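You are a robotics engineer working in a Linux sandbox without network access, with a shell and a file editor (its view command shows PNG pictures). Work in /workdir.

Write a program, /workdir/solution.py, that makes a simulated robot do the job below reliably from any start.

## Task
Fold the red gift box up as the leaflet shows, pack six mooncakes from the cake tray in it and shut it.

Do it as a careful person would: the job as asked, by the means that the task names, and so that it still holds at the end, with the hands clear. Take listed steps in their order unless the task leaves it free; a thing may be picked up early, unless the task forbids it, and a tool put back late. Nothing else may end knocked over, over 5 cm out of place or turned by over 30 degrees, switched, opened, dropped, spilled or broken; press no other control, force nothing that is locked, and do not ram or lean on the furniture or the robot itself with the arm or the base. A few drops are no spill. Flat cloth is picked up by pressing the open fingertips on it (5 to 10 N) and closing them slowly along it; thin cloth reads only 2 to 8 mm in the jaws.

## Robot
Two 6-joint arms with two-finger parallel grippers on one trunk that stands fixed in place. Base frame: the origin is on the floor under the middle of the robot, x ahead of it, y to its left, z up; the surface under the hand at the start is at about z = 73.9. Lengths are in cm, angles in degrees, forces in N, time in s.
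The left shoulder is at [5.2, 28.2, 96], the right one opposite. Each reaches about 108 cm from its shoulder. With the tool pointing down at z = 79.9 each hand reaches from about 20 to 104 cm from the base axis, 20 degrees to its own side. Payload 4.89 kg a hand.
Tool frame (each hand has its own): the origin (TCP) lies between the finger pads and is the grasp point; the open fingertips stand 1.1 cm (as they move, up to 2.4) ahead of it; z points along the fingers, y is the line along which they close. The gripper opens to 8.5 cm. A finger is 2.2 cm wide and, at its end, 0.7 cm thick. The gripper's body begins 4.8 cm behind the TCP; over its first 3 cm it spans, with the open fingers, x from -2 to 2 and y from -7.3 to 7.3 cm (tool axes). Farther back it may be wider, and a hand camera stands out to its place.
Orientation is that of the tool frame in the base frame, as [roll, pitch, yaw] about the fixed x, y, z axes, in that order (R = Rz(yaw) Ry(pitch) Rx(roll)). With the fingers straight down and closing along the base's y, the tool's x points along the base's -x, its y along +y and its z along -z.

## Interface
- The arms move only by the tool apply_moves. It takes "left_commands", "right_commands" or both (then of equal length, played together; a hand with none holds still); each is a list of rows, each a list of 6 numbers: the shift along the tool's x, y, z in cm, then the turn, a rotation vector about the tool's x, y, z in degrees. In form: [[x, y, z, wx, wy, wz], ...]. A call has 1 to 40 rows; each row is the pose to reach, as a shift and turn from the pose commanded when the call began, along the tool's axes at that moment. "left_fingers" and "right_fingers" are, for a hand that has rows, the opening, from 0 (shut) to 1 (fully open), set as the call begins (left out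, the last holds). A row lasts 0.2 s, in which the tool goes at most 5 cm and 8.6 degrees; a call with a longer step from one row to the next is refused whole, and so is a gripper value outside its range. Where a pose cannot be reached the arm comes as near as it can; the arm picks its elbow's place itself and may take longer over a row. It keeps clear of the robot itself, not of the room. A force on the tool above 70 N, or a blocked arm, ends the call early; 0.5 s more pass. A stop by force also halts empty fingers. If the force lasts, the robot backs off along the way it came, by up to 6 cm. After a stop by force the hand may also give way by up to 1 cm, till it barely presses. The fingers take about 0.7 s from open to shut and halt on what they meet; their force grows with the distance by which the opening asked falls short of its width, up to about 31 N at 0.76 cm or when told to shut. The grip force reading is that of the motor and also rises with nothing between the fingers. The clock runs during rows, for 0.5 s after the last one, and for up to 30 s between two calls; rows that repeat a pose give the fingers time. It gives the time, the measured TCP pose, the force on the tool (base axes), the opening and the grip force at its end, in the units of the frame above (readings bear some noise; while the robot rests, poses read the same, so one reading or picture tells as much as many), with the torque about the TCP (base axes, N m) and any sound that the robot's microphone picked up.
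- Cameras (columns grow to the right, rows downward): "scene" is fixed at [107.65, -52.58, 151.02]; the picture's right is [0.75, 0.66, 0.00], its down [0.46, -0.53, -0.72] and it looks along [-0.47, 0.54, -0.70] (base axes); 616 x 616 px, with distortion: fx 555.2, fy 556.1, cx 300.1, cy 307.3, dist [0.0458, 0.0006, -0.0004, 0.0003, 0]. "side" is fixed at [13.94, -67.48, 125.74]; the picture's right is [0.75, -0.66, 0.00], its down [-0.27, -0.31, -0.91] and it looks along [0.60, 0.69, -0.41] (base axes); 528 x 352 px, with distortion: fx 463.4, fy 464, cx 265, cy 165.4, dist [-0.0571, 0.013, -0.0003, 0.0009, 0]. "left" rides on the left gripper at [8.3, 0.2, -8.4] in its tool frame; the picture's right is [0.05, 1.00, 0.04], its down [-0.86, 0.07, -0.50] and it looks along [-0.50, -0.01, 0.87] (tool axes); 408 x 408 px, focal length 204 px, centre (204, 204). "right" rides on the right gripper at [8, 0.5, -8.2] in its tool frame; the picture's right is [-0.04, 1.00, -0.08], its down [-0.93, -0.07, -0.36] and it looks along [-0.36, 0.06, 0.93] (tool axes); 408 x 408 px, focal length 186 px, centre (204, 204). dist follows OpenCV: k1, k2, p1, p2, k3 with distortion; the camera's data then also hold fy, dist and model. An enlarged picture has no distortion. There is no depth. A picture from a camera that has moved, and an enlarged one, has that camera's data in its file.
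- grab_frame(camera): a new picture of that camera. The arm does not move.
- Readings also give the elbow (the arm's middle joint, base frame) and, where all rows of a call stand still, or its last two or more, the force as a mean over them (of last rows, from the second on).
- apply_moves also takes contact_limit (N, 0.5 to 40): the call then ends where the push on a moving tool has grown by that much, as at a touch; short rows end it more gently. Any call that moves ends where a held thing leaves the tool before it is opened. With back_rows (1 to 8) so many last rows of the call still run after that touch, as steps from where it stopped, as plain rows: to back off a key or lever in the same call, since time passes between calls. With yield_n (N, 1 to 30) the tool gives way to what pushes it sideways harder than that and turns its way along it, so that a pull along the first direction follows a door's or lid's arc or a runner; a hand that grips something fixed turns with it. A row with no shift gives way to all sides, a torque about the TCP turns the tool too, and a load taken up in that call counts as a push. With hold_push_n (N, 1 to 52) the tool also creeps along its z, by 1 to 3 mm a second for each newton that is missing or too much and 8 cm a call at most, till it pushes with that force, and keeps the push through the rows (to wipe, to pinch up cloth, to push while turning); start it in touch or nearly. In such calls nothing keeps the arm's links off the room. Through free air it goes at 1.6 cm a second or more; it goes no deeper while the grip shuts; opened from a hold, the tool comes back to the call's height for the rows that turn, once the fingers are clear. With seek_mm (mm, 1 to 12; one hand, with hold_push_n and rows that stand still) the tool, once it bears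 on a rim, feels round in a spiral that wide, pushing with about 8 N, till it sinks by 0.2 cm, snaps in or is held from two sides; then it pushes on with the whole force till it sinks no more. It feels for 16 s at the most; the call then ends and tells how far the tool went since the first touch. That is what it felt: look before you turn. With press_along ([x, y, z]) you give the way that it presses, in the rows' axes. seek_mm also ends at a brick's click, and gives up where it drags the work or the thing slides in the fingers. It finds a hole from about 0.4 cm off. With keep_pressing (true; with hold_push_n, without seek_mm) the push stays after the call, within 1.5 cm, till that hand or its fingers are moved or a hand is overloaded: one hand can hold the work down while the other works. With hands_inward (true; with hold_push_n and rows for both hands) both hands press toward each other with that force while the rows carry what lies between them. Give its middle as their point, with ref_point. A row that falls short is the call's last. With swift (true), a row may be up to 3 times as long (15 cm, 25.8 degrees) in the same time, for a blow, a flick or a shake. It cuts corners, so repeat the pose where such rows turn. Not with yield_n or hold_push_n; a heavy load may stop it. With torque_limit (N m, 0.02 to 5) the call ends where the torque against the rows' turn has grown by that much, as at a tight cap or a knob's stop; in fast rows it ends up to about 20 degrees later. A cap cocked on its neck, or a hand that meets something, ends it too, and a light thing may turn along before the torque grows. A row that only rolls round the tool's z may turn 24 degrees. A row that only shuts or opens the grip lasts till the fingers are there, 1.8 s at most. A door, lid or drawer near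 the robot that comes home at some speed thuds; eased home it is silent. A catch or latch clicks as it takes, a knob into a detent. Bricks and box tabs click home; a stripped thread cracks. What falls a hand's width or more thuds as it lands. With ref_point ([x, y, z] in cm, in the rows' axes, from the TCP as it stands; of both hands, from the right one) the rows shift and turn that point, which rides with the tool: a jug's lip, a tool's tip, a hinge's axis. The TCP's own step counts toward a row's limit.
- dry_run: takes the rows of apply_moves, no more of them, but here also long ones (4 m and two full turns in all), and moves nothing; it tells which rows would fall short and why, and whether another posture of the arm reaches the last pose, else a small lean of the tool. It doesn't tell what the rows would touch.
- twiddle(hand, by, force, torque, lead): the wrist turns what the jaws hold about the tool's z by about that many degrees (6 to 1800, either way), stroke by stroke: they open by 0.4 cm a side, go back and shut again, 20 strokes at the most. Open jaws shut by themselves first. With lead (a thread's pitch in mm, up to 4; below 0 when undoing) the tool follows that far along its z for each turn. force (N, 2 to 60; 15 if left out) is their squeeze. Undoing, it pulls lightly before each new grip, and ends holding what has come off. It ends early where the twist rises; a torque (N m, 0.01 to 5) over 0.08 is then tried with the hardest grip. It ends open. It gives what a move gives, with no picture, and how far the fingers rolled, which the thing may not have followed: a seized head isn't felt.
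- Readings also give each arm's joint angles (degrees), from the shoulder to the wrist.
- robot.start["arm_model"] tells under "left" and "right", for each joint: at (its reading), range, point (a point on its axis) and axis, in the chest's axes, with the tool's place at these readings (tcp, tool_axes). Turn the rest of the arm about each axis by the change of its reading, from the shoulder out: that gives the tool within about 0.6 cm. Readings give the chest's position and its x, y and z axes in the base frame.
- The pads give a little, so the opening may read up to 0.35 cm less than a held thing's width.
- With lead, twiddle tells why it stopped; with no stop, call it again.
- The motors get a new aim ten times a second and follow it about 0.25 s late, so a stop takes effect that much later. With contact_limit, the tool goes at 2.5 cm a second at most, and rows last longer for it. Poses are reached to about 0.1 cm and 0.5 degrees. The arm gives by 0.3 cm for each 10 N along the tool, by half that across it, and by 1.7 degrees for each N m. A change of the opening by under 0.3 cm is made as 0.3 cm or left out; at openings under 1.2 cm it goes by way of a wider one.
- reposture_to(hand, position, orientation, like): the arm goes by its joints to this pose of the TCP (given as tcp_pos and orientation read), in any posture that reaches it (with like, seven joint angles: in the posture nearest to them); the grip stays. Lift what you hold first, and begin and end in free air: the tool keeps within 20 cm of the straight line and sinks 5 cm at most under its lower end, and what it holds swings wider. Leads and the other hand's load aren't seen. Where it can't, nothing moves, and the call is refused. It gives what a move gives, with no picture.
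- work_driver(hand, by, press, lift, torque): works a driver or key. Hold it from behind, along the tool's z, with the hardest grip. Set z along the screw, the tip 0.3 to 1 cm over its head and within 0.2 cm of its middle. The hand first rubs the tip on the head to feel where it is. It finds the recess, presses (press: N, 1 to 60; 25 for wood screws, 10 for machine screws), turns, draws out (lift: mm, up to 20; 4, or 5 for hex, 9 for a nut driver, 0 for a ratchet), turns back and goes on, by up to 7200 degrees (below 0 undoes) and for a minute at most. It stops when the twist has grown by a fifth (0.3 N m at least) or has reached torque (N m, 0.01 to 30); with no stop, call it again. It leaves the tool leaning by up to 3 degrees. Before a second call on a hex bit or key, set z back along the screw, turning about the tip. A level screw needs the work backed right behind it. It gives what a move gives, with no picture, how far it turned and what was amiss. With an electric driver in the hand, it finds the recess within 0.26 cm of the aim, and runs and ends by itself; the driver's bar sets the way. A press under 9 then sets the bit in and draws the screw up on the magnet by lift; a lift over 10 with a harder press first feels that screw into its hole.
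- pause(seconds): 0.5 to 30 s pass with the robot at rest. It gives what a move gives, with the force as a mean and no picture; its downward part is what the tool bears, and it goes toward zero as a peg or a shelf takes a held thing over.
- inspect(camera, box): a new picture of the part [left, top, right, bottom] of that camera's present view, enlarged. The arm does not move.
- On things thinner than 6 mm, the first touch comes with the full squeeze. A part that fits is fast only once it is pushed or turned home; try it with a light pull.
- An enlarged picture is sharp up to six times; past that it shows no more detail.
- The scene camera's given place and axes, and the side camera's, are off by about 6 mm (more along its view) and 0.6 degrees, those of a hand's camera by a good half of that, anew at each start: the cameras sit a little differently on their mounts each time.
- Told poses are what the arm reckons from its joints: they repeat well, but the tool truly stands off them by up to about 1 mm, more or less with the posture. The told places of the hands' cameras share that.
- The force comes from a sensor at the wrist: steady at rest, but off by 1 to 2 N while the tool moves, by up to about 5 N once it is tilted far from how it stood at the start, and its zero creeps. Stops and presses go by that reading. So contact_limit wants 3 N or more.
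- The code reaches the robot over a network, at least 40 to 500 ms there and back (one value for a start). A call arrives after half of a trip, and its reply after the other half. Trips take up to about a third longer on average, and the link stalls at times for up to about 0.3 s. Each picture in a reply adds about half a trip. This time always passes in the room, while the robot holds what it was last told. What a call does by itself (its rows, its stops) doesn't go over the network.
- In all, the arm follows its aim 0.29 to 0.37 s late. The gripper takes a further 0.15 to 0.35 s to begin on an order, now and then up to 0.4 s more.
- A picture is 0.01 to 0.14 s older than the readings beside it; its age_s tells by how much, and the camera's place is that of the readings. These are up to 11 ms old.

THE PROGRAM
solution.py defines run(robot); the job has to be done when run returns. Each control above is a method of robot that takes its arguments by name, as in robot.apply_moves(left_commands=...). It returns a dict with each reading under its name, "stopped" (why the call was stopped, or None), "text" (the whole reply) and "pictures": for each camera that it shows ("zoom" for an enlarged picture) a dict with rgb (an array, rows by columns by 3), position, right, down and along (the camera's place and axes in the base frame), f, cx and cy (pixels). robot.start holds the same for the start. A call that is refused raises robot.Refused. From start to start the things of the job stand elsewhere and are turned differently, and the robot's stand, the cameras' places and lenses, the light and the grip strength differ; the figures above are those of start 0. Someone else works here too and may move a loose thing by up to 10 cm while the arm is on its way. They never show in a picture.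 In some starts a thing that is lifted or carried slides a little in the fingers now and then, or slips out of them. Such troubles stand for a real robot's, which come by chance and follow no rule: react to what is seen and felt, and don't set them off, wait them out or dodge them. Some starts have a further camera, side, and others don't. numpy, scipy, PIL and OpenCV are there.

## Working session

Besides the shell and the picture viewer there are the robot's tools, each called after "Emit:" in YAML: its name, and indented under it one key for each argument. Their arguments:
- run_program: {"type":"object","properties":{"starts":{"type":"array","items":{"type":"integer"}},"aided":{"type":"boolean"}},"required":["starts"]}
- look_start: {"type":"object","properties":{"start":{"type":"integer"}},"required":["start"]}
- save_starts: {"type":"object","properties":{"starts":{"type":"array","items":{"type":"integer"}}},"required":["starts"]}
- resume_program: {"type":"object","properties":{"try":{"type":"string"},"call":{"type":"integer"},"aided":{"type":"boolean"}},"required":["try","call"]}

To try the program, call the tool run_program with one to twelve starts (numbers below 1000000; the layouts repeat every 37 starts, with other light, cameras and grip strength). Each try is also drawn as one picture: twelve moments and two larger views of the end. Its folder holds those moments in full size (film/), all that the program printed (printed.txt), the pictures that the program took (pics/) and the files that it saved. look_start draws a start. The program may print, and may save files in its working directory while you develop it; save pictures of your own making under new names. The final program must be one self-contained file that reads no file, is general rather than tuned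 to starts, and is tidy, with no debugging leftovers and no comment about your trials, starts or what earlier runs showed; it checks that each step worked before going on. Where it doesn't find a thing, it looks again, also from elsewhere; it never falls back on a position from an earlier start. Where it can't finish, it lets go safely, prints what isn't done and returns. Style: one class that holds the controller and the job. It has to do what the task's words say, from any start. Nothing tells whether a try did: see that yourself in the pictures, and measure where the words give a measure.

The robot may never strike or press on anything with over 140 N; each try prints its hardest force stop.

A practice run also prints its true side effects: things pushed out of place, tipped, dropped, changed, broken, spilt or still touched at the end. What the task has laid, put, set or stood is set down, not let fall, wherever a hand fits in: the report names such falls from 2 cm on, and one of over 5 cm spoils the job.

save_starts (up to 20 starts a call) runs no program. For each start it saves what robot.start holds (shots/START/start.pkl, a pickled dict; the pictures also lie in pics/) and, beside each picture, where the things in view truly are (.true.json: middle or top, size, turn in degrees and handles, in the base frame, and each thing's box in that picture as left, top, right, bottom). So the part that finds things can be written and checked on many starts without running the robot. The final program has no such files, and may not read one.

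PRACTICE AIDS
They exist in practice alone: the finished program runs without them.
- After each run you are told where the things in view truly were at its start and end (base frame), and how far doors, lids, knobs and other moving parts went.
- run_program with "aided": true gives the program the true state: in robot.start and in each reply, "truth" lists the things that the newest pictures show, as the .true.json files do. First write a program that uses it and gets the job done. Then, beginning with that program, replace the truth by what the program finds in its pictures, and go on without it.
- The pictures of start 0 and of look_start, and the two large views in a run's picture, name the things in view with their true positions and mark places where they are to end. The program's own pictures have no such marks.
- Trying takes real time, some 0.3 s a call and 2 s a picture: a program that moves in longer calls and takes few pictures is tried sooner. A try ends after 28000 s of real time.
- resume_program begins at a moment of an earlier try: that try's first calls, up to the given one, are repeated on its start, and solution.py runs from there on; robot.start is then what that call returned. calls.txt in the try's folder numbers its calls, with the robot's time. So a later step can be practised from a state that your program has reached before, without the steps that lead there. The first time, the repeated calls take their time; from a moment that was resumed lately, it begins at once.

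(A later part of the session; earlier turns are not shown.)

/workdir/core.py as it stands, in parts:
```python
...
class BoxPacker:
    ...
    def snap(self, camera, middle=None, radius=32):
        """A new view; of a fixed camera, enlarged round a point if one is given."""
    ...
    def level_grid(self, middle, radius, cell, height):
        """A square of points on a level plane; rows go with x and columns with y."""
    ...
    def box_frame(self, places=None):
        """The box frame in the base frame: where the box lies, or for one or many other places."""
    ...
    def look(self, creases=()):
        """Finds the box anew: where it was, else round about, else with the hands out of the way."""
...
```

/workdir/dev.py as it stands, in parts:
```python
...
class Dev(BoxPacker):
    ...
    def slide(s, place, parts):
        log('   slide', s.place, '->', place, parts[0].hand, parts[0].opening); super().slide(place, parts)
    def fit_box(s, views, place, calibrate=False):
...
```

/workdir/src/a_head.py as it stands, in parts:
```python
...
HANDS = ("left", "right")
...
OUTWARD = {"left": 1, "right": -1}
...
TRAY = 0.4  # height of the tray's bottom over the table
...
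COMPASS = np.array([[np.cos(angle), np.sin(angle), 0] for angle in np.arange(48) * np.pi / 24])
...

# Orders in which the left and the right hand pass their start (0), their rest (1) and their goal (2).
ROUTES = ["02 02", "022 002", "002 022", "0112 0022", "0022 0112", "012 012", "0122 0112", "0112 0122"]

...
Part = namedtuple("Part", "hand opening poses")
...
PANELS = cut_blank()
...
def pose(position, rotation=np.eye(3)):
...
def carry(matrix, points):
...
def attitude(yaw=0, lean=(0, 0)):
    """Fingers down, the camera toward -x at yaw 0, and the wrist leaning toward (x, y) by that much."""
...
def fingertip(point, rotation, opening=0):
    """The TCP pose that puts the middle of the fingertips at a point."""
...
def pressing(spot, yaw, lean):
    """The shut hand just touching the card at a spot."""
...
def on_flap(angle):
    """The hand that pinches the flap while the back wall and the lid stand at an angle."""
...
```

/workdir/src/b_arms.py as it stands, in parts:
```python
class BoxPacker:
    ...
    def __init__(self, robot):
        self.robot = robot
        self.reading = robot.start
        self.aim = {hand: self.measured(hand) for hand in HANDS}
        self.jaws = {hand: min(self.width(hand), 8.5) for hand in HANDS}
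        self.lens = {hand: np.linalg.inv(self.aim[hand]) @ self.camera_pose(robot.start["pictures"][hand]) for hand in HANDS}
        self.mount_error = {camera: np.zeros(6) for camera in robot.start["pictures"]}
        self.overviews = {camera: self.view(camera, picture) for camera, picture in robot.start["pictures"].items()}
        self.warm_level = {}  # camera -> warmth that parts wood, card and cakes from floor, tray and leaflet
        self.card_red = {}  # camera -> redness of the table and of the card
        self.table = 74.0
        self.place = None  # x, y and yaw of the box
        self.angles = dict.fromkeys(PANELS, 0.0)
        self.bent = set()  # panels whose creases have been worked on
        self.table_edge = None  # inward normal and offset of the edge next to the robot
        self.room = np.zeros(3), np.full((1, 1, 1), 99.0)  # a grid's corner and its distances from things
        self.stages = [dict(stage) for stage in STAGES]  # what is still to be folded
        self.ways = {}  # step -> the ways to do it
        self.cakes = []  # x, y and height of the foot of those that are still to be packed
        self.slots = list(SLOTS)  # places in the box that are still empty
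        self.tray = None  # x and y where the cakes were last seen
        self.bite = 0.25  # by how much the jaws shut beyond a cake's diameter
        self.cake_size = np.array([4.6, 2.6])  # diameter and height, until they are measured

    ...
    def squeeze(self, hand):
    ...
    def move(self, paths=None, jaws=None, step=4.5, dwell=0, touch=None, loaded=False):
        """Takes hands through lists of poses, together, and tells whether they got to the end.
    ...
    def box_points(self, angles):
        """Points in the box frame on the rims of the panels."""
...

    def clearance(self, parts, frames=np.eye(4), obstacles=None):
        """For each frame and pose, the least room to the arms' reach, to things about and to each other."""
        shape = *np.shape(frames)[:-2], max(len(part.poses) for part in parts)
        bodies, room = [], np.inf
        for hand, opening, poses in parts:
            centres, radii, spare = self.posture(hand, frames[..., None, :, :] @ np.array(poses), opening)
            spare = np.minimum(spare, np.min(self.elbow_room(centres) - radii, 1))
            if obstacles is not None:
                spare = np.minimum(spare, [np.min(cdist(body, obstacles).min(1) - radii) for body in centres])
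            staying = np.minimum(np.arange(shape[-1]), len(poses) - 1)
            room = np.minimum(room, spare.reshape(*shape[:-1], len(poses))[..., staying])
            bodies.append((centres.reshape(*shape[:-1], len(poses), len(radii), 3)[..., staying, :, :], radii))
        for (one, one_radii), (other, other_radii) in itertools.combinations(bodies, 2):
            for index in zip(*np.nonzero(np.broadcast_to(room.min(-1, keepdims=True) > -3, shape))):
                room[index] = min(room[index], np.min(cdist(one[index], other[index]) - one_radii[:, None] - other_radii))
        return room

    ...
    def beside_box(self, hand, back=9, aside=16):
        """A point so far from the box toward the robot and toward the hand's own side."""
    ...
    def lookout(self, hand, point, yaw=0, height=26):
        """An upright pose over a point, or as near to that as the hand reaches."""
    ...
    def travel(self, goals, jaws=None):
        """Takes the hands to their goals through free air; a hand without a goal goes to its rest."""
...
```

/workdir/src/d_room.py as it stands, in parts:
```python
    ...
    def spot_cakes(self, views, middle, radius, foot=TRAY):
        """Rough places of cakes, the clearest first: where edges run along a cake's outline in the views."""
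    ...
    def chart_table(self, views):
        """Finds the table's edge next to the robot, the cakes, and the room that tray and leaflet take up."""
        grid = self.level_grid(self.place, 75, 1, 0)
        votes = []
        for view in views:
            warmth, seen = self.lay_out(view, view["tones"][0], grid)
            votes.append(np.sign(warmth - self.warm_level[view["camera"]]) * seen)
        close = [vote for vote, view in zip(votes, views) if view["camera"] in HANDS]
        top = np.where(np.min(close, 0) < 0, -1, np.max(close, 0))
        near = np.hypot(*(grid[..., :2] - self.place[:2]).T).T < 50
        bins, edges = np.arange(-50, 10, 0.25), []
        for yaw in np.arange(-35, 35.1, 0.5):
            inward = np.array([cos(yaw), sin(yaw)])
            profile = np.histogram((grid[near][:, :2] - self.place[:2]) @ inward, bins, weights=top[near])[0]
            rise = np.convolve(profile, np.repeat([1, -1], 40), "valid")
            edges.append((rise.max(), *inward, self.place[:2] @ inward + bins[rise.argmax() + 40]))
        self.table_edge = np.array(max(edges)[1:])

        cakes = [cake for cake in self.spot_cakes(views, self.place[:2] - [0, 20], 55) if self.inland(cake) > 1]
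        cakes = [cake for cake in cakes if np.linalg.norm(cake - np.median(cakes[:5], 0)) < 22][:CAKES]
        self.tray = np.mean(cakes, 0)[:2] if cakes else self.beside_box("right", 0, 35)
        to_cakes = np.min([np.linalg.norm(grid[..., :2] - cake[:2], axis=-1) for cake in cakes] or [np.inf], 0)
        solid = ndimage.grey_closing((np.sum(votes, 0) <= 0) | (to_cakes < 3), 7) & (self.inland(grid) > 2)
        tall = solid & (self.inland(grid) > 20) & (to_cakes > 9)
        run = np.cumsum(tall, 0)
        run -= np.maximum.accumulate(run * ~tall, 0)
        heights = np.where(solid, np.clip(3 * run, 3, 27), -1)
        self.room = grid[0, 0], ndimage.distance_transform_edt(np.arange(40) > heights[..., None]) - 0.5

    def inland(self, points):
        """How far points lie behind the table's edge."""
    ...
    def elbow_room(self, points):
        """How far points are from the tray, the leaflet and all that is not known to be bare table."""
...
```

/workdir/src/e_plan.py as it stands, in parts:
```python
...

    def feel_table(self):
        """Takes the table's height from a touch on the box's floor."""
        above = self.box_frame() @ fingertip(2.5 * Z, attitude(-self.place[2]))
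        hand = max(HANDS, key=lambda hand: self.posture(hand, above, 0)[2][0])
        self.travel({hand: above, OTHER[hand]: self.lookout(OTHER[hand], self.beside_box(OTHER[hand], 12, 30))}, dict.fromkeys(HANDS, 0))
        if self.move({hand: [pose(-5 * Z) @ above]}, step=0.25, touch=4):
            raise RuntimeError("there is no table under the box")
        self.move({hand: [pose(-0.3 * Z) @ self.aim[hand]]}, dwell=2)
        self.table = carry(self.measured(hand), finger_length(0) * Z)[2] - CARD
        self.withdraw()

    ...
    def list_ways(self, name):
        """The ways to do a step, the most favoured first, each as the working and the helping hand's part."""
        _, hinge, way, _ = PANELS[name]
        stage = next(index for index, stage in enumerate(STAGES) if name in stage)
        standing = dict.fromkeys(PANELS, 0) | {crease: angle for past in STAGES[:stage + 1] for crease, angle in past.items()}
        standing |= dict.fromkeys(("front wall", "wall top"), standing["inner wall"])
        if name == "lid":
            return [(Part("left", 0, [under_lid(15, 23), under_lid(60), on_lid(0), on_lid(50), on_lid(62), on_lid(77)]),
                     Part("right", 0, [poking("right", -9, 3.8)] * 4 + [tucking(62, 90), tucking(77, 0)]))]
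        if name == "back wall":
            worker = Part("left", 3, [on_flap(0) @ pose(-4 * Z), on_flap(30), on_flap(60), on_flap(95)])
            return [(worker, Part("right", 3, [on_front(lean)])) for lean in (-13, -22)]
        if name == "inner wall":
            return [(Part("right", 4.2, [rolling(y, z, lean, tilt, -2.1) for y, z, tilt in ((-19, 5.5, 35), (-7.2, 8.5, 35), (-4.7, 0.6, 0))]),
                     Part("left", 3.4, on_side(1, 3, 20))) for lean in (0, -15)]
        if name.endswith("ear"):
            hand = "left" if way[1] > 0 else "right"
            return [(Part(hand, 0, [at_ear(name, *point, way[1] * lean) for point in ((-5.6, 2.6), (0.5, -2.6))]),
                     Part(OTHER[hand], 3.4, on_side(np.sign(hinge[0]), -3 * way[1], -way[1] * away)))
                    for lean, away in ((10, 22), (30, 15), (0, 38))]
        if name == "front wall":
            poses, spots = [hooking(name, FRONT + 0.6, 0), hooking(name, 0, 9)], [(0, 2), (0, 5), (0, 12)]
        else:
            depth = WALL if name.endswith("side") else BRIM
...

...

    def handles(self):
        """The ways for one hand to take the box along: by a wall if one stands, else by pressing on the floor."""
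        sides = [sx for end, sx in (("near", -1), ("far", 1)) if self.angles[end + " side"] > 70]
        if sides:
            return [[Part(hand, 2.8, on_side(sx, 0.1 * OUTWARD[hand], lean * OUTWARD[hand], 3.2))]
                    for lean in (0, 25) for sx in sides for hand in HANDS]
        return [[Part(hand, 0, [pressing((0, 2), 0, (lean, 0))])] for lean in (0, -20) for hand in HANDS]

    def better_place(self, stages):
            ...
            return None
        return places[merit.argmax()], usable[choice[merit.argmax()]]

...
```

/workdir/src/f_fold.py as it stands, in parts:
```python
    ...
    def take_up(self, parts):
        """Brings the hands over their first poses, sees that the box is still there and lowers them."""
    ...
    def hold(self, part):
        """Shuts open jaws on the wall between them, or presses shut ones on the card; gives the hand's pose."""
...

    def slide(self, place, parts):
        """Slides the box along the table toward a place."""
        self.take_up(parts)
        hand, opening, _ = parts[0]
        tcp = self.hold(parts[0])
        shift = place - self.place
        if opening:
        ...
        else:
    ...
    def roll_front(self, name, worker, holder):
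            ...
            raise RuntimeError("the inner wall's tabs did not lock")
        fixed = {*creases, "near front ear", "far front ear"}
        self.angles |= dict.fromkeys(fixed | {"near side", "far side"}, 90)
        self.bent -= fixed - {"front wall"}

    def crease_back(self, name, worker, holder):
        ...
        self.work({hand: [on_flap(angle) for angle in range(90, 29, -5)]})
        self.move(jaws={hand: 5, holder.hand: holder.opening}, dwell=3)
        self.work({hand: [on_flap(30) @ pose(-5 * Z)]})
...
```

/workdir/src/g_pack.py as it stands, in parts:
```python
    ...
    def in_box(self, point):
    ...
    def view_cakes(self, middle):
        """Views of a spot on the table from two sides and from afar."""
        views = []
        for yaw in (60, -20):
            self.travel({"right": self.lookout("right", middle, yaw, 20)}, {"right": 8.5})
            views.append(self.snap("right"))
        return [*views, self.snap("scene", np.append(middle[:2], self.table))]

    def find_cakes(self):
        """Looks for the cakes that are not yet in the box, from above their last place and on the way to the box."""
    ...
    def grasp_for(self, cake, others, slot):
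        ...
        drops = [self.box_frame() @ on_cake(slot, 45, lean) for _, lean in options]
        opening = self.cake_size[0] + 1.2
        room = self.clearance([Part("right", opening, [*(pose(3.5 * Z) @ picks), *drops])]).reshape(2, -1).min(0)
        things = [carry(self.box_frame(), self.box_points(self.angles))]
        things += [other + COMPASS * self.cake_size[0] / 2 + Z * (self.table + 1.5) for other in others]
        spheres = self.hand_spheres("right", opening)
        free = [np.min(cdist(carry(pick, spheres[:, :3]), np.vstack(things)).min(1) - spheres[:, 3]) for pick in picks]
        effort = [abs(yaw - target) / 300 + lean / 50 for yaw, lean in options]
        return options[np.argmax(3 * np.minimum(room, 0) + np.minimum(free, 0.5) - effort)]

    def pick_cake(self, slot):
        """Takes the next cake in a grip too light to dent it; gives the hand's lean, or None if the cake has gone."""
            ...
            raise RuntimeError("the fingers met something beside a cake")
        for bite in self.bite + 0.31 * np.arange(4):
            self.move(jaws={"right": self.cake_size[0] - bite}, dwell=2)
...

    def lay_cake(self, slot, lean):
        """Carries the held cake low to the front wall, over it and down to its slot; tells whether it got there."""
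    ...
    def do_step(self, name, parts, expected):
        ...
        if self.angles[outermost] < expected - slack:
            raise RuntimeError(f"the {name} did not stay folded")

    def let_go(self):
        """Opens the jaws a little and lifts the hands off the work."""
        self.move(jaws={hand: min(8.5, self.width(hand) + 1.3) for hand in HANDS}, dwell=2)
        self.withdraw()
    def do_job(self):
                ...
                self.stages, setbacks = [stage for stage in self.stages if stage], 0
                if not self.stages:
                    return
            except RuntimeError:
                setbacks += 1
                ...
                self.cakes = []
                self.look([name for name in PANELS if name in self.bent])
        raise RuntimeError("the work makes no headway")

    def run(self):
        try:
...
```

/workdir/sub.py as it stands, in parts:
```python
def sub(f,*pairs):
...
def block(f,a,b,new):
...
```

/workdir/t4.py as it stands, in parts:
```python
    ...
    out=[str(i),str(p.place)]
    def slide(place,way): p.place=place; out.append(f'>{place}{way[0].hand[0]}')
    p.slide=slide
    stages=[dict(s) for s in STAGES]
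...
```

View /workdir/v/m.png

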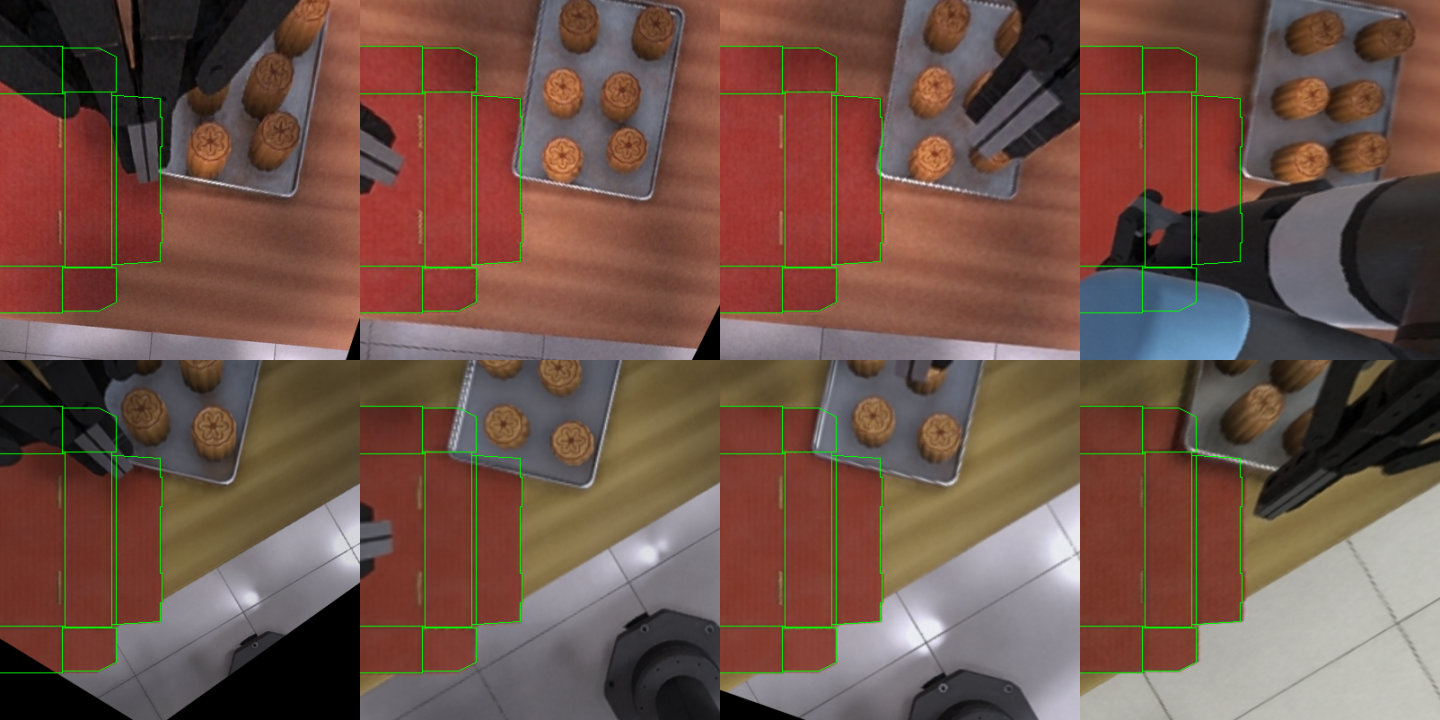

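```bash
cd /workdir && cat > /tmp/e.py <<'EOF'
import sys; sys.path.insert(0,'/workdir')
from sub import *
sub('src/b_arms.py',('''        self.bite = 0.25  # by how much the jaws shut beyond a cake's diameter
''',''))
sub('src/e_plan.py',
 ('worker = Part("left", 3, [on_flap(0)','worker = Part("left", 5, [on_flap(0)'),
 ('''            views = []
            for yaw, height in ((0, 13), (55, 26), (-55, 26)):
                self.travel({hand: self.lookout(hand, self.beside_box(hand), yaw, height) for hand in HANDS})
                views += [self.snap(hand) for hand in HANDS]
            views.append(self.snap("scene"))
''','''            views = self.look_round(13)
'''),
 ('''    def feel_table(self):''','''    def look_round(self, lowest):
        """Views of the table from three poses of each hand and from afar."""
        views = []
        for yaw, height in ((0, lowest), (55, 26), (-55, 26)):
            self.travel({hand: self.lookout(hand, self.beside_box(hand), yaw, height) for hand in HANDS})
            views += [self.snap(hand) for hand in HANDS]
        return [*views, self.snap("scene")]

    def feel_table(self):'''),
 ('''    def handles(self):''','''    def under_tray(self):
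        """Whether the tray touches the card or rests on it."""
        rim = carry(self.box_frame(), self.box_points(self.angles))
        return np.any((self.elbow_room(rim) < 0.4) & (np.linalg.norm(rim[:, :2] - self.tray, axis=1) < 17))

    def handles(self):'''),
 ('''        if sides:
''','''        hands = ["left"] if self.under_tray() else HANDS
        if sides:
'''),
 ('for lean in (0, 25) for sx in sides for hand in HANDS]','for lean in (0, 25) for sx in sides for hand in hands]'),
 ('''        return [[Part(hand, 0, [pressing((0, 2), 0, (lean, 0))])] for lean in (0, -20) for hand in HANDS]
''','''        return [[Part(hand, 0, [pressing((0, y), 0, (-back, aside * OUTWARD[hand]))])]
                for y, back, aside in ((2, 0, 0), (2, 20, 0), (8, 20, 20)) for hand in hands]
'''),
 ('''> -1.5
''','''> -1.5 and not self.under_tray()
'''))
sub('src/f_fold.py',
 ('''    def slide(self, place, parts):
        """Slides the box along the table toward a place."""
        self.take_up(parts)
        hand, opening, _ = parts[0]
        tcp = self.hold(parts[0])
''','''    def tray_stop(self, handle):
        """The right hand's part in pinning the tray down, in the widest gap between its cakes."""
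        self.find_cakes()
        cakes, self.cakes = np.array(self.cakes) + self.table * Z, []
        spots = self.level_grid(self.tray, 4, 0.25, TRAY).reshape(-1, 3)
        spots = spots[np.sort(cdist(spots, cakes))[:, :4].max(1) < 6.2]
        if len(cakes) < 4 or len(spots) == 0:
            raise RuntimeError("the tray has no place for a finger")
        spot = spots[cdist(spots, cakes).min(1).argmax()]
        tops = np.vstack([cake + COMPASS * self.cake_size[0] / 2 + self.cake_size[1] * Z for cake in cakes])
        stops = [Part("right", 0, [np.linalg.inv(self.box_frame()) @ fingertip(spot + 0.25 * Z, attitude(yaw, (-lean, 0)))])
                 for lean in (0, 12) for yaw in range(-45, 91, 15)]
        return max(stops, key=lambda stop: min(self.clearance([stop], self.box_frame(), tops, room=False)[0],
                                               self.clearance([handle, stop], self.box_frame(), room=False).min()))

    def slide(self, place, handle):
        """Slides the box along the table toward a place; a tray that would go along is pinned down."""
        stops = [self.tray_stop(handle)] if self.under_tray() else []
        self.take_up([handle, *stops])
        for stop in stops:
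            self.hold(stop)
        hand, opening, _ = handle
        tcp = self.hold(handle)
'''),
 ('self.move(jaws={hand: 5, holder.hand: holder.opening}, dwell=3)','self.move(jaws={hand: worker.opening, holder.hand: holder.opening}, dwell=3)'))
sub('src/e_plan.py',('usable[choice[merit.argmax()]]','usable[choice[merit.argmax()]][0]'))
sub('src/b_arms.py',
 ('def clearance(self, parts, frames=np.eye(4), obstacles=None):','def clearance(self, parts, frames=np.eye(4), obstacles=None, charted=True):'),
 ('''            spare = np.minimum(spare, np.min(self.elbow_room(centres) - radii, 1))
''','''            if charted:
                spare = np.minimum(spare, np.min(self.elbow_room(centres) - radii, 1))
'''))
sub('src/f_fold.py',('room=False','charted=False'))
block('src/g_pack.py','        for bite in self.bite','    def lay_cake(','''        opening = self.cake_size[0]
        for _ in range(7):
            self.move(jaws={"right": opening}, dwell=2)
            if self.squeeze("right") > 2.3:
                return lean
            self.move(jaws={"right": opening + 0.35}, dwell=1)  # the jaws make no small step but by way of a larger one
            opening -= (3.8 - squeeze) / 22
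        raise RuntimeError("the jaws found no cake")

''')
sub('src/g_pack.py',('''            if self.squeeze("right") > 2.3:
''','''            squeeze = self.squeeze("right")
            if squeeze > 2.3:
'''),
 ('''room = self.clearance([Part("right", opening, [*(pose(3.5 * Z) @ picks), *drops])])''','''room = self.clearance([Part("right", opening, [*(pose(3.5 * Z) @ picks), *drops])])'''),
 ('''                self.look([name for name in PANELS if name in self.bent])
        raise''','''                self.look([name for name in PANELS if name in self.bent])
                if setbacks % 2 == 0:
                    self.chart_table(self.look_round(26))
        raise'''),
 ('''                if not self.stages:
                    return
''','''                if not self.stages:
                    return self.travel({})
'''),
 ('''            raise RuntimeError(f"the {name} did not stay folded")
''','''            raise RuntimeError(f"the {name} did not stay folded")
        if name == "inner wall":
            self.angles |= dict.fromkeys(LOCKED, 90)
            self.bent -= LOCKED
'''))
sub('src/f_fold.py',('''        fixed = {*creases, "near front ear", "far front ear"}
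        self.angles |= dict.fromkeys(fixed | {"near side", "far side"}, 90)
        self.bent -= fixed - {"front wall"}
''','''        self.angles |= dict.fromkeys(LOCKED, 90)
'''))
sub('src/a_head.py',('''
# Orders in which''','''
# The creases that stay square once the inner wall's tabs have locked.
LOCKED = {"front wall", "wall top", "inner wall", "near front ear", "far front ear", "near side", "far side"}

# Orders in which'''))
sub('src/d_room.py',('''        cakes = [cake for cake in self.spot_cakes(views, self.place[:2] - [0, 20], 55) if self.inland(cake) > 1]
''','''        cakes = self.spot_cakes(views, self.place[:2] - [0, 20], 55)
        cakes = [cake for cake in cakes if self.inland(cake) > 1 and not self.in_box(cake)]
'''))
sub('dev.py',("parts[0].hand, parts[0].opening); super().slide","parts.hand, parts.opening, s.under_tray()); super().slide"))
sub('t4.py',("{way[0].hand[0]}')\n    p.slide","{way.hand[0]}{u}')\n    p.slide"),("def slide(place,way): p.place=place;","def slide(place,way): u='T'*int(p.under_tray()); p.place=place;"))
EOF
python /tmp/e.py && ./build.sh full.py && (python t4.py 0 1 2 3 4 5 6 7 8 9 > /tmp/a.txt & python t4.py 10 11 12 13 14 15 16 17 18 19 > /tmp/b.txt; wait; (head -10 /tmp/a.txt; head -10 /tmp/b.txt) | grep -E "T|room"; python mock.py 6 7 9 10 12 15)
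```

```text
9 [ 71. -17.  -9.] >[ 67. -14.  -9.]lT ns:l1 fs:r8 nfe:r0 ffe:r0 nbe:l0 fbe:l0 fw:r0 iw:r0 nw:l0 fw:l0 f:l0 bw:l0 l:l0 1
10 [70. 21.  1.] >[64. 27.  1.]lT ns:l0 fs:l0 nfe:r0 ffe:r1 nbe:l0 fbe:l0 fw:r0 iw:r0 fw:l2 f:l2 >[64. 24. 11.]l nw:l5 bw:l0 l:l0 1
12 [ 76.   6. -37.] >[ 75.  15. -37.]lT fs:l0 >[73. 15.  3.]l ns:l0 nfe:r0 ffe:r1 nbe:l0 fbe:l0 fw:r0 iw:r0 nw:l5 fw:l0 f:l1 bw:l0 l:l0 1
15 [ 75.   8. -13.] >[ 72.  11. -13.]lT ns:l0 fs:l0 nfe:r0 ffe:r0 nbe:l0 fbe:l0 fw:r0 iw:r0 nw:l3 fw:l0 f:l0 bw:l0 >[72. 11. -3.]l l:l0 1
6 190 417 2 | 7 190 414 2 | 9 193 424 2 | 10 199 432 2 | 12 199 443 2 | 15 199 443 2 | 
```

Emit:
run_program:
  starts: [9,12,10,2,8,19]
  aided: true

```text
start 9: the program ran to its end; ended at 339 s after 185 calls; force stops 0; side effects: none; picture: runs/030_start9/film.png
truly, at the start (base frame, cm): red gift box middle [71.4, -17.3, 74.0], turned -10.0 degrees; mooncake middle [69.2, -39.9, 75.7], turned -98.0 degrees; red gift box inside top [71.5, -17.2, 74.1], turned -10.0 degrees; mooncake middle [69.1, -46.7, 75.6], turned 73.0 degrees; mooncake middle [82.8, -43.9, 75.7], turned 155.0 degrees; mooncake middle [80.8, -51.4, 75.6], turned 60.0 degrees; mooncake middle [74.7, -47.0, 75.6], turned 39.0 degrees; mooncake middle [76.0, -41.1, 75.7], turned -155.0 degrees; red gift box left back ear middle [61.1, -5.6, 74.0], turned to 0.0 degrees (shut 90.0, open 0.0); red gift box left lid wing middle [63.6, 3.9, 74.0], turned to 0.0 degrees (shut 90.0, open 0.0); red gift box left side middle [59.4, -15.2, 74.0], turned to -0.0 degrees (shut 90.0, open 0.0); red gift box back wall middle [73.1, -7.6, 74.0], turned to 0.0 degrees (shut 90.0, open 0.0); red gift box lid middle [74.7, 1.7, 74.0], turned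 to 0.0 degrees (shut 90.0, open 0.0); red gift box left front ear middle [57.8, -25.0, 74.0], turned to -0.0 degrees (shut 90.0, open 0.0); red gift box lid flap middle [76.2, 10.6, 74.0], turned to 0.0 degrees (shut 90.0, open 0.0); red gift box front wall middle [69.8, -27.0, 74.0], turned to -0.0 degrees (shut 90.0, open 0.0)
truly, at the end (base frame, cm): red gift box middle [71.3, -17.2, 74.0], turned -9.0 degrees; mooncake middle [69.5, -40.0, 75.7], turned -98.0 degrees; red gift box inside top [71.3, -17.1, 74.1], turned -9.0 degrees; mooncake middle [69.4, -46.7, 75.6], turned 73.0 degrees; mooncake middle [83.1, -44.0, 75.7], turned 155.0 degrees; mooncake middle [81.1, -51.5, 75.6], turned 59.0 degrees; mooncake middle [75.0, -47.0, 75.6], turned 39.0 degrees; mooncake middle [76.4, -41.2, 75.7], turned -155.0 degrees; red gift box left back ear middle [60.9, -5.6, 74.0], turned to 0.0 degrees (shut 90.0, open 0.0); red gift box left lid wing middle [63.4, 4.0, 74.0], turned to 0.0 degrees (shut 90.0, open 0.0); red gift box inner wall middle [68.8, -32.5, 74.0], turned to -0.0 degrees (shut 90.0, open 0.0); red gift box wall top middle [69.2, -29.7, 74.0], turned to -0.0 degrees (shut 90.0, open 0.0); red gift box left front ear middle [57.7, -25.0, 74.0], turned to 0.0 degrees (shut 90.0, open 0.0); red gift box front wall middle [69.7, -26.9, 74.0], turned to 0.0 degrees (shut 90.0, open 0.0); red gift box back wall middle [72.9, -7.5, 74.0], turned to 0.0 degrees (shut 90.0, open 0.0); red gift box lid middle [74.4, 1.8, 74.0], turned to -0.0 degrees (shut 90.0, open 0.0)
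truly, parts that move: red gift box left back ear turns from 90 (shut) to 0 (open) degrees: 0 at the start, 0 to 0 on the way, 0 at the end; red gift box left lid wing turns from 90 (shut) to 0 (open) degrees: 0 at the start, 0 to 0 on the way, 0 at the end; red gift box left side turns from 90 (shut) to 0 (open) degrees: -0 at the start, -0 to -0 on the way, 0 at the end; red gift box back wall turns from 90 (shut) to 0 (open) degrees: 0 at the start, 0 to 0 on the way, 0 at the end; red gift box lid turns from 90 (shut) to 0 (open) degrees: 0 at the start, 0 to 0 on the way, -0 at the end; red gift box left front ear turns from 90 (shut) to 0 (open) degrees: -0 at the start, -0 to -0 on the way, 0 at the end; red gift box lid flap turns from 90 (shut) to 0 (open) degrees: 0 at the start, 0 to 0 on the way, 0 at the end; red gift box front wall turns from 90 (shut) to 0 (open) degrees: -0 at the start, -0 to -0 on the way, 0 at the end
Not done, as there is no room to work on the near side. Still to fold: near side, near front ear, far front ear, near back ear, far back ear, front wall, inner wall, near wing, far wing, flap, back wall, lid. Cakes still to pack: 6.

start 12: the program ran to its end; ended at 792 s after 443 calls; force stops 0; side effects: none; picture: runs/030_start12/film.png
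truly, at the start (base frame, cm): red gift box middle [75.9, 6.8, 74.3], turned -37.0 degrees; mooncake middle [75.3, -14.0, 76.0], turned -93.0 degrees; red gift box inside top [76.0, 6.9, 74.4], turned -37.0 degrees; mooncake middle [69.9, -18.5, 76.0], turned 143.0 degrees; mooncake middle [76.6, -22.0, 75.9], turned 101.0 degrees; mooncake middle [80.4, -27.9, 75.9], turned 27.0 degrees; mooncake middle [87.0, -22.6, 75.9], turned -157.0 degrees; mooncake middle [81.9, -18.0, 75.9], turned -141.0 degrees; red gift box left side middle [66.2, 14.2, 74.3], turned to -0.0 degrees (shut 90.0, open 0.0); red gift box left back ear middle [72.1, 21.9, 74.3], turned to 0.0 degrees (shut 90.0, open 0.0); red gift box left front ear middle [60.3, 6.3, 74.3], turned to -0.0 degrees (shut 90.0, open 0.0); red gift box left lid wing middle [78.8, 29.2, 74.3], turned to 0.0 degrees (shut 90.0, open 0.0); cake tray middle [77.9, -20.3, 74.8], turned -140.0 degrees; red gift box back wall middle [81.9, 14.6, 74.3], turned to -0.0 degrees (shut 90.0, open 0.0); red gift box front wall middle [70.0, -1.0, 74.3], turned to -0.0 degrees (shut 90.0, open 0.0); red gift box wall top middle [68.3, -3.3, 74.3], turned to -0.0 degrees (shut 90.0, open 0.0)
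truly, at the end (base frame, cm): red gift box middle [73.2, 12.2, 74.3], turned -7.0 degrees; mooncake middle [78.9, 14.1, 75.6], turned -94.0 degrees; red gift box inside top [73.2, 12.3, 74.4], turned -7.0 degrees; mooncake middle [78.4, 8.6, 75.6], turned 143.0 degrees; mooncake middle [73.7, 14.8, 75.6], turned -141.0 degrees; mooncake middle [73.0, 9.3, 75.6], turned 101.0 degrees; mooncake middle [68.3, 15.6, 75.6], turned -157.0 degrees; mooncake middle [67.6, 10.0, 75.6], turned 27.0 degrees; red gift box left back ear middle [67.3, 19.9, 76.9], turned to 90.4 degrees (shut 90.0, open 0.0); cake tray middle [78.2, -20.3, 74.7], turned -141.0 degrees; red gift box left front ear middle [65.7, 6.1, 76.9], turned to 89.6 degrees (shut 90.0, open 0.0); red gift box wall top middle [72.3, 5.2, 79.5], turned to 85.0 degrees (shut 90.0, open 0.0); red gift box front wall middle [72.3, 5.0, 76.9], turned to 89.5 degrees (shut 90.0, open 0.0); red gift box lid flap middle [72.4, 5.8, 77.9], turned to 89.7 degrees (shut 90.0, open 0.0); red gift box inner wall middle [72.4, 5.5, 76.9], turned to 94.2 degrees (shut 90.0, open 0.0); red gift box left lid wing middle [64.1, 13.5, 77.8], turned to 91.1 degrees (shut 90.0, open 0.0)
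truly, parts that move: red gift box left side turns from 90 (shut) to 0 (open) degrees: -0 at the start, -0 to 156.9 on the way, 89 at the end; red gift box left back ear turns from 90 (shut) to 0 (open) degrees: 0 at the start, -47.8 to 170 on the way, 90.4 at the end; red gift box left front ear turns from 90 (shut) to 0 (open) degrees: -0 at the start, -47.9 to 170.1 on the way, 89.6 at the end; red gift box left lid wing turns from 90 (shut) to 0 (open) degrees: 0 at the start, 0 to 172 on the way, 91.1 at the end; red gift box back wall turns from 90 (shut) to 0 (open) degrees: -0 at the start, -0.4 to 90.5 on the way, 87.6 at the end; red gift box front wall turns from 90 (shut) to 0 (open) degrees: -0 at the start, -0 to 90.5 on the way, 89.5 at the end; red gift box wall top turns from 90 (shut) to 0 (open) degrees: -0 at the start, -0 to 102.3 on the way, 85 at the end; red gift box right side turns from 90 (shut) to 0 (open) degrees: -0.1 at the start, -0.2 to 154.2 on the way, 89 at the end
The box is folded, packed with six mooncakes and shut.

start 10: the program ran to its end; ended at 736 s after 442 calls; force stops 0; side effects: none; picture: runs/030_start10/film.png
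truly, at the start (base frame, cm): red gift box middle [69.6, 20.9, 74.0], turned 1.0 degrees; mooncake middle [75.3, 0.9, 75.7], turned -111.0 degrees; red gift box inside top [69.6, 21.0, 74.1], turned 1.0 degrees; mooncake middle [78.0, -4.3, 75.7], turned 17.0 degrees; mooncake middle [75.0, -14.0, 75.6], turned 106.0 degrees; mooncake middle [72.5, -8.2, 75.7], turned -54.0 degrees; mooncake middle [82.5, -9.7, 75.6], turned 113.0 degrees; mooncake middle [69.4, -3.0, 75.7], turned -101.0 degrees; red gift box left side middle [57.4, 20.7, 74.0], turned to -0.0 degrees (shut 90.0, open 0.0); red gift box back wall middle [69.5, 30.7, 74.0], turned to -0.0 degrees (shut 90.0, open 0.0); red gift box left back ear middle [57.3, 30.5, 74.0], turned to 0.0 degrees (shut 90.0, open 0.0); red gift box front wall middle [69.7, 11.1, 74.0], turned to -0.0 degrees (shut 90.0, open 0.0); red gift box left front ear middle [57.6, 10.8, 74.0], turned to -0.0 degrees (shut 90.0, open 0.0); red gift box wall top middle [69.8, 8.2, 74.0], turned to -0.0 degrees (shut 90.0, open 0.0); red gift box right side middle [81.8, 21.0, 74.0], turned to 0.0 degrees (shut 90.0, open 0.0); red gift box inner wall middle [69.8, 5.4, 74.0], turned to -0.0 degrees (shut 90.0, open 0.0)
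truly, at the end (base frame, cm): red gift box middle [62.9, 23.8, 74.0], turned 10.0 degrees; mooncake middle [67.8, 27.4, 75.4], turned -126.0 degrees; red gift box inside top [62.9, 23.9, 74.1], turned 10.0 degrees; mooncake middle [68.7, 22.0, 75.4], turned -102.0 degrees; mooncake middle [62.4, 26.6, 75.4], turned 16.0 degrees; mooncake middle [63.3, 21.0, 75.4], turned -54.0 degrees; mooncake middle [57.0, 25.6, 75.4], turned 113.0 degrees; mooncake middle [58.0, 20.1, 75.4], turned 106.0 degrees; red gift box left front ear middle [57.5, 15.8, 76.6], turned to 89.6 degrees (shut 90.0, open 0.0); red gift box left back ear middle [55.0, 29.5, 76.6], turned to 90.9 degrees (shut 90.0, open 0.0); red gift box back wall middle [61.7, 31.0, 76.6], turned to 87.7 degrees (shut 90.0, open 0.0); red gift box wall top middle [64.1, 16.9, 79.2], turned to 83.8 degrees (shut 90.0, open 0.0); red gift box left lid wing middle [53.8, 22.4, 77.4], turned to 90.7 degrees (shut 90.0, open 0.0); red gift box left side middle [53.4, 22.2, 76.6], turned to 89.3 degrees (shut 90.0, open 0.0); red gift box front wall middle [64.1, 16.7, 76.6], turned to 89.5 degrees (shut 90.0, open 0.0); red gift box lid flap middle [64.0, 17.5, 77.4], turned to 89.2 degrees (shut 90.0, open 0.0)
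truly, parts that move: red gift box left side turns from 90 (shut) to 0 (open) degrees: -0 at the start, -0 to 155.7 on the way, 89.3 at the end; red gift box back wall turns from 90 (shut) to 0 (open) degrees: -0 at the start, -0 to 90.5 on the way, 87.7 at the end; red gift box left back ear turns from 90 (shut) to 0 (open) degrees: 0 at the start, -42.8 to 171.5 on the way, 90.9 at the end; red gift box front wall turns from 90 (shut) to 0 (open) degrees: -0 at the start, -0.9 to 90.5 on the way, 89.5 at the end; red gift box left front ear turns from 90 (shut) to 0 (open) degrees: -0 at the start, -42.9 to 171.3 on the way, 89.6 at the end; red gift box wall top turns from 90 (shut) to 0 (open) degrees: -0 at the start, -0 to 102.1 on the way, 83.8 at the end; red gift box right side turns from 90 (shut) to 0 (open) degrees: 0 at the start, 0 to 154.8 on the way, 89 at the end; red gift box inner wall turns from 90 (shut) to 0 (open) degrees: -0 at the start, -0 to 106.5 on the way, 95.3 at the end
The box is folded, packed with six mooncakes and shut.

start 2: the program ran to its end; ended at 424 s after 267 calls; force stops 0; side effects: none; picture: runs/030_start2/film.png
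truly, at the start (base frame, cm): red gift box middle [84.1, 27.7, 74.5], turned 30.0 degrees; mooncake middle [86.5, 0.0, 76.1], turned 180.0 degrees; red gift box inside top [84.1, 27.8, 74.6], turned 30.0 degrees; mooncake middle [90.5, -5.2, 76.1], turned 9.0 degrees; mooncake middle [75.0, -10.5, 76.1], turned 158.0 degrees; mooncake middle [84.8, -8.2, 76.1], turned 117.0 degrees; mooncake middle [81.2, -4.0, 76.1], turned -179.0 degrees; mooncake middle [80.7, -13.9, 76.1], turned 73.0 degrees; red gift box left back ear middle [68.7, 30.0, 74.5], turned to 0.0 degrees (shut 90.0, open 0.0); red gift box left side middle [73.6, 21.5, 74.5], turned to 0.0 degrees (shut 90.0, open 0.0); red gift box left lid wing middle [64.5, 38.9, 74.5], turned to 0.0 degrees (shut 90.0, open 0.0); red gift box left front ear middle [78.7, 13.0, 74.5], turned to -0.0 degrees (shut 90.0, open 0.0); red gift box back wall middle [79.2, 36.2, 74.5], turned to -0.0 degrees (shut 90.0, open 0.0); red gift box lid middle [74.4, 44.3, 74.5], turned to 0.0 degrees (shut 90.0, open 0.0); cake tray middle [82.3, -7.3, 74.9], turned -49.0 degrees; red gift box front wall middle [89.1, 19.2, 74.5], turned to -0.0 degrees (shut 90.0, open 0.0)
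truly, at the end (base frame, cm): red gift box middle [43.2, -4.2, 6.9], turned -178.0 degrees; mooncake middle [86.5, 0.0, 76.1], turned 180.0 degrees; red gift box inside top [43.2, -4.1, 6.8], turned -178.0 degrees; mooncake middle [90.5, -5.2, 76.1], turned 9.0 degrees; mooncake middle [75.0, -10.5, 76.1], turned 158.0 degrees; mooncake middle [84.8, -8.2, 76.1], turned 117.0 degrees; mooncake middle [81.2, -4.0, 76.1], turned -179.0 degrees; mooncake middle [80.7, -13.9, 76.1], turned 73.0 degrees; cake tray middle [82.3, -7.3, 74.9], turned -49.0 degrees
truly, parts that move: red gift box left back ear turns from 90 (shut) to 0 (open) degrees: 0 at the start, -48.1 to 170.9 on the way, 91.6 at the end; red gift box left side turns from 90 (shut) to 0 (open) degrees: 0 at the start, 0 to 156.9 on the way, 87.8 at the end; red gift box left lid wing turns from 90 (shut) to 0 (open) degrees: 0 at the start, 0 to 0.1 on the way, 0.1 at the end; red gift box left front ear turns from 90 (shut) to 0 (open) degrees: -0 at the start, -47.1 to 171 on the way, 89.4 at the end; red gift box back wall turns from 90 (shut) to 0 (open) degrees: -0 at the start, -0.5 to 0.5 on the way, 0.4 at the end; red gift box lid turns from 90 (shut) to 0 (open) degrees: 0 at the start, -0.9 to 0.2 on the way, -0.9 at the end; red gift box front wall turns from 90 (shut) to 0 (open) degrees: -0 at the start, -0 to 90.5 on the way, 86.9 at the end; red gift box right side turns from 90 (shut) to 0 (open) degrees: 0 at the start, 0 to 154.2 on the way, 87.6 at the end
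Not done, as the box is not to be made out. Still to fold: inner wall, near wing, far wing, flap, back wall, lid. Cakes still to pack: 6.

start 8: the program ran to its end; ended at 296 s after 174 calls; force stops 0; side effects: none; picture: runs/030_start8/film.png
truly, at the start (base frame, cm): red gift box middle [66.8, 36.0, 73.8], turned 38.0 degrees; mooncake middle [74.1, 3.1, 75.4], turned 17.0 degrees; red gift box inside top [66.8, 36.1, 73.9], turned 38.0 degrees; mooncake middle [70.8, -5.1, 75.4], turned 92.0 degrees; mooncake middle [66.9, 7.2, 75.4], turned 125.0 degrees; mooncake middle [77.7, -5.4, 75.4], turned 113.0 degrees; mooncake middle [73.2, 11.0, 75.4], turned -46.0 degrees; mooncake middle [67.9, 0.6, 75.4], turned 102.0 degrees; cake tray middle [71.6, 1.7, 74.2], turned -164.0 degrees; red gift box left back ear middle [51.2, 36.2, 73.8], turned to 0.0 degrees (shut 90.0, open 0.0); red gift box back wall middle [60.8, 43.8, 73.8], turned to -0.0 degrees (shut 90.0, open 0.0); red gift box left side middle [57.2, 28.5, 73.8], turned to 0.0 degrees (shut 90.0, open 0.0); red gift box left lid wing middle [45.9, 44.6, 73.8], turned to 0.0 degrees (shut 90.0, open 0.0); red gift box lid middle [55.0, 51.2, 73.8], turned to -0.0 degrees (shut 90.0, open 0.0); red gift box left front ear middle [63.3, 20.7, 73.8], turned to -0.0 degrees (shut 90.0, open 0.0); red gift box front wall middle [72.9, 28.3, 73.8], turned to -0.0 degrees (shut 90.0, open 0.0)
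truly, at the end (base frame, cm): red gift box middle [53.3, 22.4, 73.8], turned 0.0 degrees; mooncake middle [74.1, 3.1, 75.4], turned 17.0 degrees; red gift box inside top [53.3, 22.5, 73.9], turned 0.0 degrees; mooncake middle [70.8, -5.1, 75.4], turned 92.0 degrees; mooncake middle [66.9, 7.2, 75.4], turned 125.0 degrees; mooncake middle [77.7, -5.4, 75.4], turned 113.0 degrees; mooncake middle [73.2, 11.0, 75.4], turned -46.0 degrees; mooncake middle [67.9, 0.6, 75.4], turned 102.0 degrees; red gift box inner wall middle [53.3, 13.7, 79.5], turned to 74.1 degrees (shut 90.0, open 0.0); red gift box wall top middle [53.3, 11.6, 77.9], turned to 25.5 degrees (shut 90.0, open 0.0); red gift box right front ear middle [60.4, 15.3, 76.8], turned to 88.1 degrees (shut 90.0, open 0.0); red gift box left front ear middle [46.3, 15.3, 76.7], turned to 88.2 degrees (shut 90.0, open 0.0); red gift box front wall middle [53.3, 13.4, 75.7], turned to 48.1 degrees (shut 90.0, open 0.0); red gift box right side middle [63.3, 22.3, 76.4], turned to 81.9 degrees (shut 90.0, open 0.0); red gift box left side middle [43.4, 22.4, 76.4], turned to 82.5 degrees (shut 90.0, open 0.0); red gift box left back ear middle [46.2, 29.3, 76.7], turned to 91.8 degrees (shut 90.0, open 0.0)
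truly, parts that move: red gift box left back ear turns from 90 (shut) to 0 (open) degrees: 0 at the start, -50.9 to 171.9 on the way, 91.8 at the end; red gift box back wall turns from 90 (shut) to 0 (open) degrees: -0 at the start, -0.3 to -0 on the way, -0 at the end; red gift box left side turns from 90 (shut) to 0 (open) degrees: 0 at the start, 0 to 157.7 on the way, 82.5 at the end; red gift box left lid wing turns from 90 (shut) to 0 (open) degrees: 0 at the start, 0 to 0.2 on the way, 0.2 at the end; red gift box lid turns from 90 (shut) to 0 (open) degrees: -0 at the start, -0.9 to 0.1 on the way, -0.9 at the end; red gift box left front ear turns from 90 (shut) to 0 (open) degrees: -0 at the start, -50.9 to 170.5 on the way, 88.2 at the end; red gift box front wall turns from 90 (shut) to 0 (open) degrees: -0 at the start, -0 to 90.5 on the way, 48.1 at the end; red gift box right side turns from 90 (shut) to 0 (open) degrees: 0 at the start, 0 to 155.2 on the way, 81.9 at the end
Not done, as the box is not to be made out. Still to fold: inner wall, near wing, far wing, flap, back wall, lid. Cakes still to pack: 6.

start 19: the program ran to its end; ended at 371 s after 239 calls; force stops 0; side effects: none; picture: runs/030_start19/film.png
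truly, at the start (base frame, cm): red gift box middle [60.8, 37.6, 74.4], turned 19.0 degrees; mooncake middle [86.3, 9.8, 76.0], turned 66.0 degrees; red gift box inside top [60.7, 37.7, 74.5], turned 19.0 degrees; mooncake middle [76.1, 7.6, 76.0], turned -97.0 degrees; mooncake middle [80.3, 14.6, 76.0], turned -38.0 degrees; mooncake middle [80.9, 4.5, 76.0], turned -170.0 degrees; mooncake middle [76.0, 1.4, 76.0], turned 34.0 degrees; mooncake middle [70.6, 3.7, 76.0], turned -119.0 degrees; red gift box back wall middle [57.6, 46.9, 74.4], turned to -0.0 degrees (shut 90.0, open 0.0); red gift box front wall middle [64.0, 28.3, 74.4], turned to -0.0 degrees (shut 90.0, open 0.0); red gift box left side middle [49.2, 33.6, 74.4], turned to -0.0 degrees (shut 90.0, open 0.0); red gift box right side middle [72.3, 41.5, 74.4], turned to 0.0 degrees (shut 90.0, open 0.0); red gift box wall top middle [64.9, 25.6, 74.4], turned to -0.0 degrees (shut 90.0, open 0.0); red gift box left back ear middle [46.1, 42.8, 74.4], turned to 0.0 degrees (shut 90.0, open 0.0); red gift box right back ear middle [69.1, 50.7, 74.4], turned to 0.0 degrees (shut 90.0, open 0.0); red gift box left front ear middle [52.5, 24.3, 74.4], turned to -0.0 degrees (shut 90.0, open 0.0)
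truly, at the end (base frame, cm): red gift box middle [60.8, 31.6, 74.4], turned 9.0 degrees; mooncake middle [86.3, 9.8, 76.0], turned 66.0 degrees; red gift box inside top [60.8, 31.7, 74.5], turned 9.0 degrees; mooncake middle [76.1, 7.6, 76.0], turned -97.0 degrees; mooncake middle [80.3, 14.6, 76.0], turned -38.0 degrees; mooncake middle [80.9, 4.5, 76.0], turned -170.0 degrees; mooncake middle [76.0, 1.4, 76.0], turned 34.0 degrees; mooncake middle [70.6, 3.7, 76.0], turned -119.0 degrees; red gift box lid middle [57.7, 50.6, 74.4], turned to 0.2 degrees (shut 90.0, open 0.0); red gift box right lid wing middle [68.8, 52.8, 74.4], turned to 0.1 degrees (shut 90.0, open 0.0); red gift box left lid wing middle [46.6, 49.2, 74.4], turned to 0.1 degrees (shut 90.0, open 0.0); red gift box lid flap middle [56.3, 59.6, 74.4], turned to 0.3 degrees (shut 90.0, open 0.0); red gift box back wall middle [59.2, 41.3, 74.4], turned to -0.3 degrees (shut 90.0, open 0.0); red gift box left back ear middle [52.9, 37.3, 77.0], turned to 92.1 degrees (shut 90.0, open 0.0); red gift box right back ear middle [66.5, 39.4, 77.0], turned to 93.1 degrees (shut 90.0, open 0.0); red gift box left side middle [51.3, 30.1, 77.0], turned to 89.8 degrees (shut 90.0, open 0.0)
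truly, parts that move: red gift box back wall turns from 90 (shut) to 0 (open) degrees: -0 at the start, -1.1 to -0 on the way, -0.3 at the end; red gift box front wall turns from 90 (shut) to 0 (open) degrees: -0 at the start, -0 to 90.6 on the way, 89.5 at the end; red gift box left side turns from 90 (shut) to 0 (open) degrees: -0 at the start, -0 to 156.4 on the way, 89.8 at the end; red gift box right side turns from 90 (shut) to 0 (open) degrees: 0 at the start, 0 to 155.3 on the way, 89.9 at the end; red gift box wall top turns from 90 (shut) to 0 (open) degrees: -0 at the start, -0 to 101.6 on the way, 92.5 at the end; red gift box left back ear turns from 90 (shut) to 0 (open) degrees: 0 at the start, -45.6 to 171 on the way, 92.1 at the end; red gift box right back ear turns from 90 (shut) to 0 (open) degrees: 0 at the start, -41.5 to 171.9 on the way, 93.1 at the end; red gift box left front ear turns from 90 (shut) to 0 (open) degrees: -0 at the start, -45.7 to 172 on the way, 89.6 at the end
Not done, as the holding hand feels no table. Still to fold: near wing, far wing, flap, back wall, lid. Cakes still to pack: 6.
```

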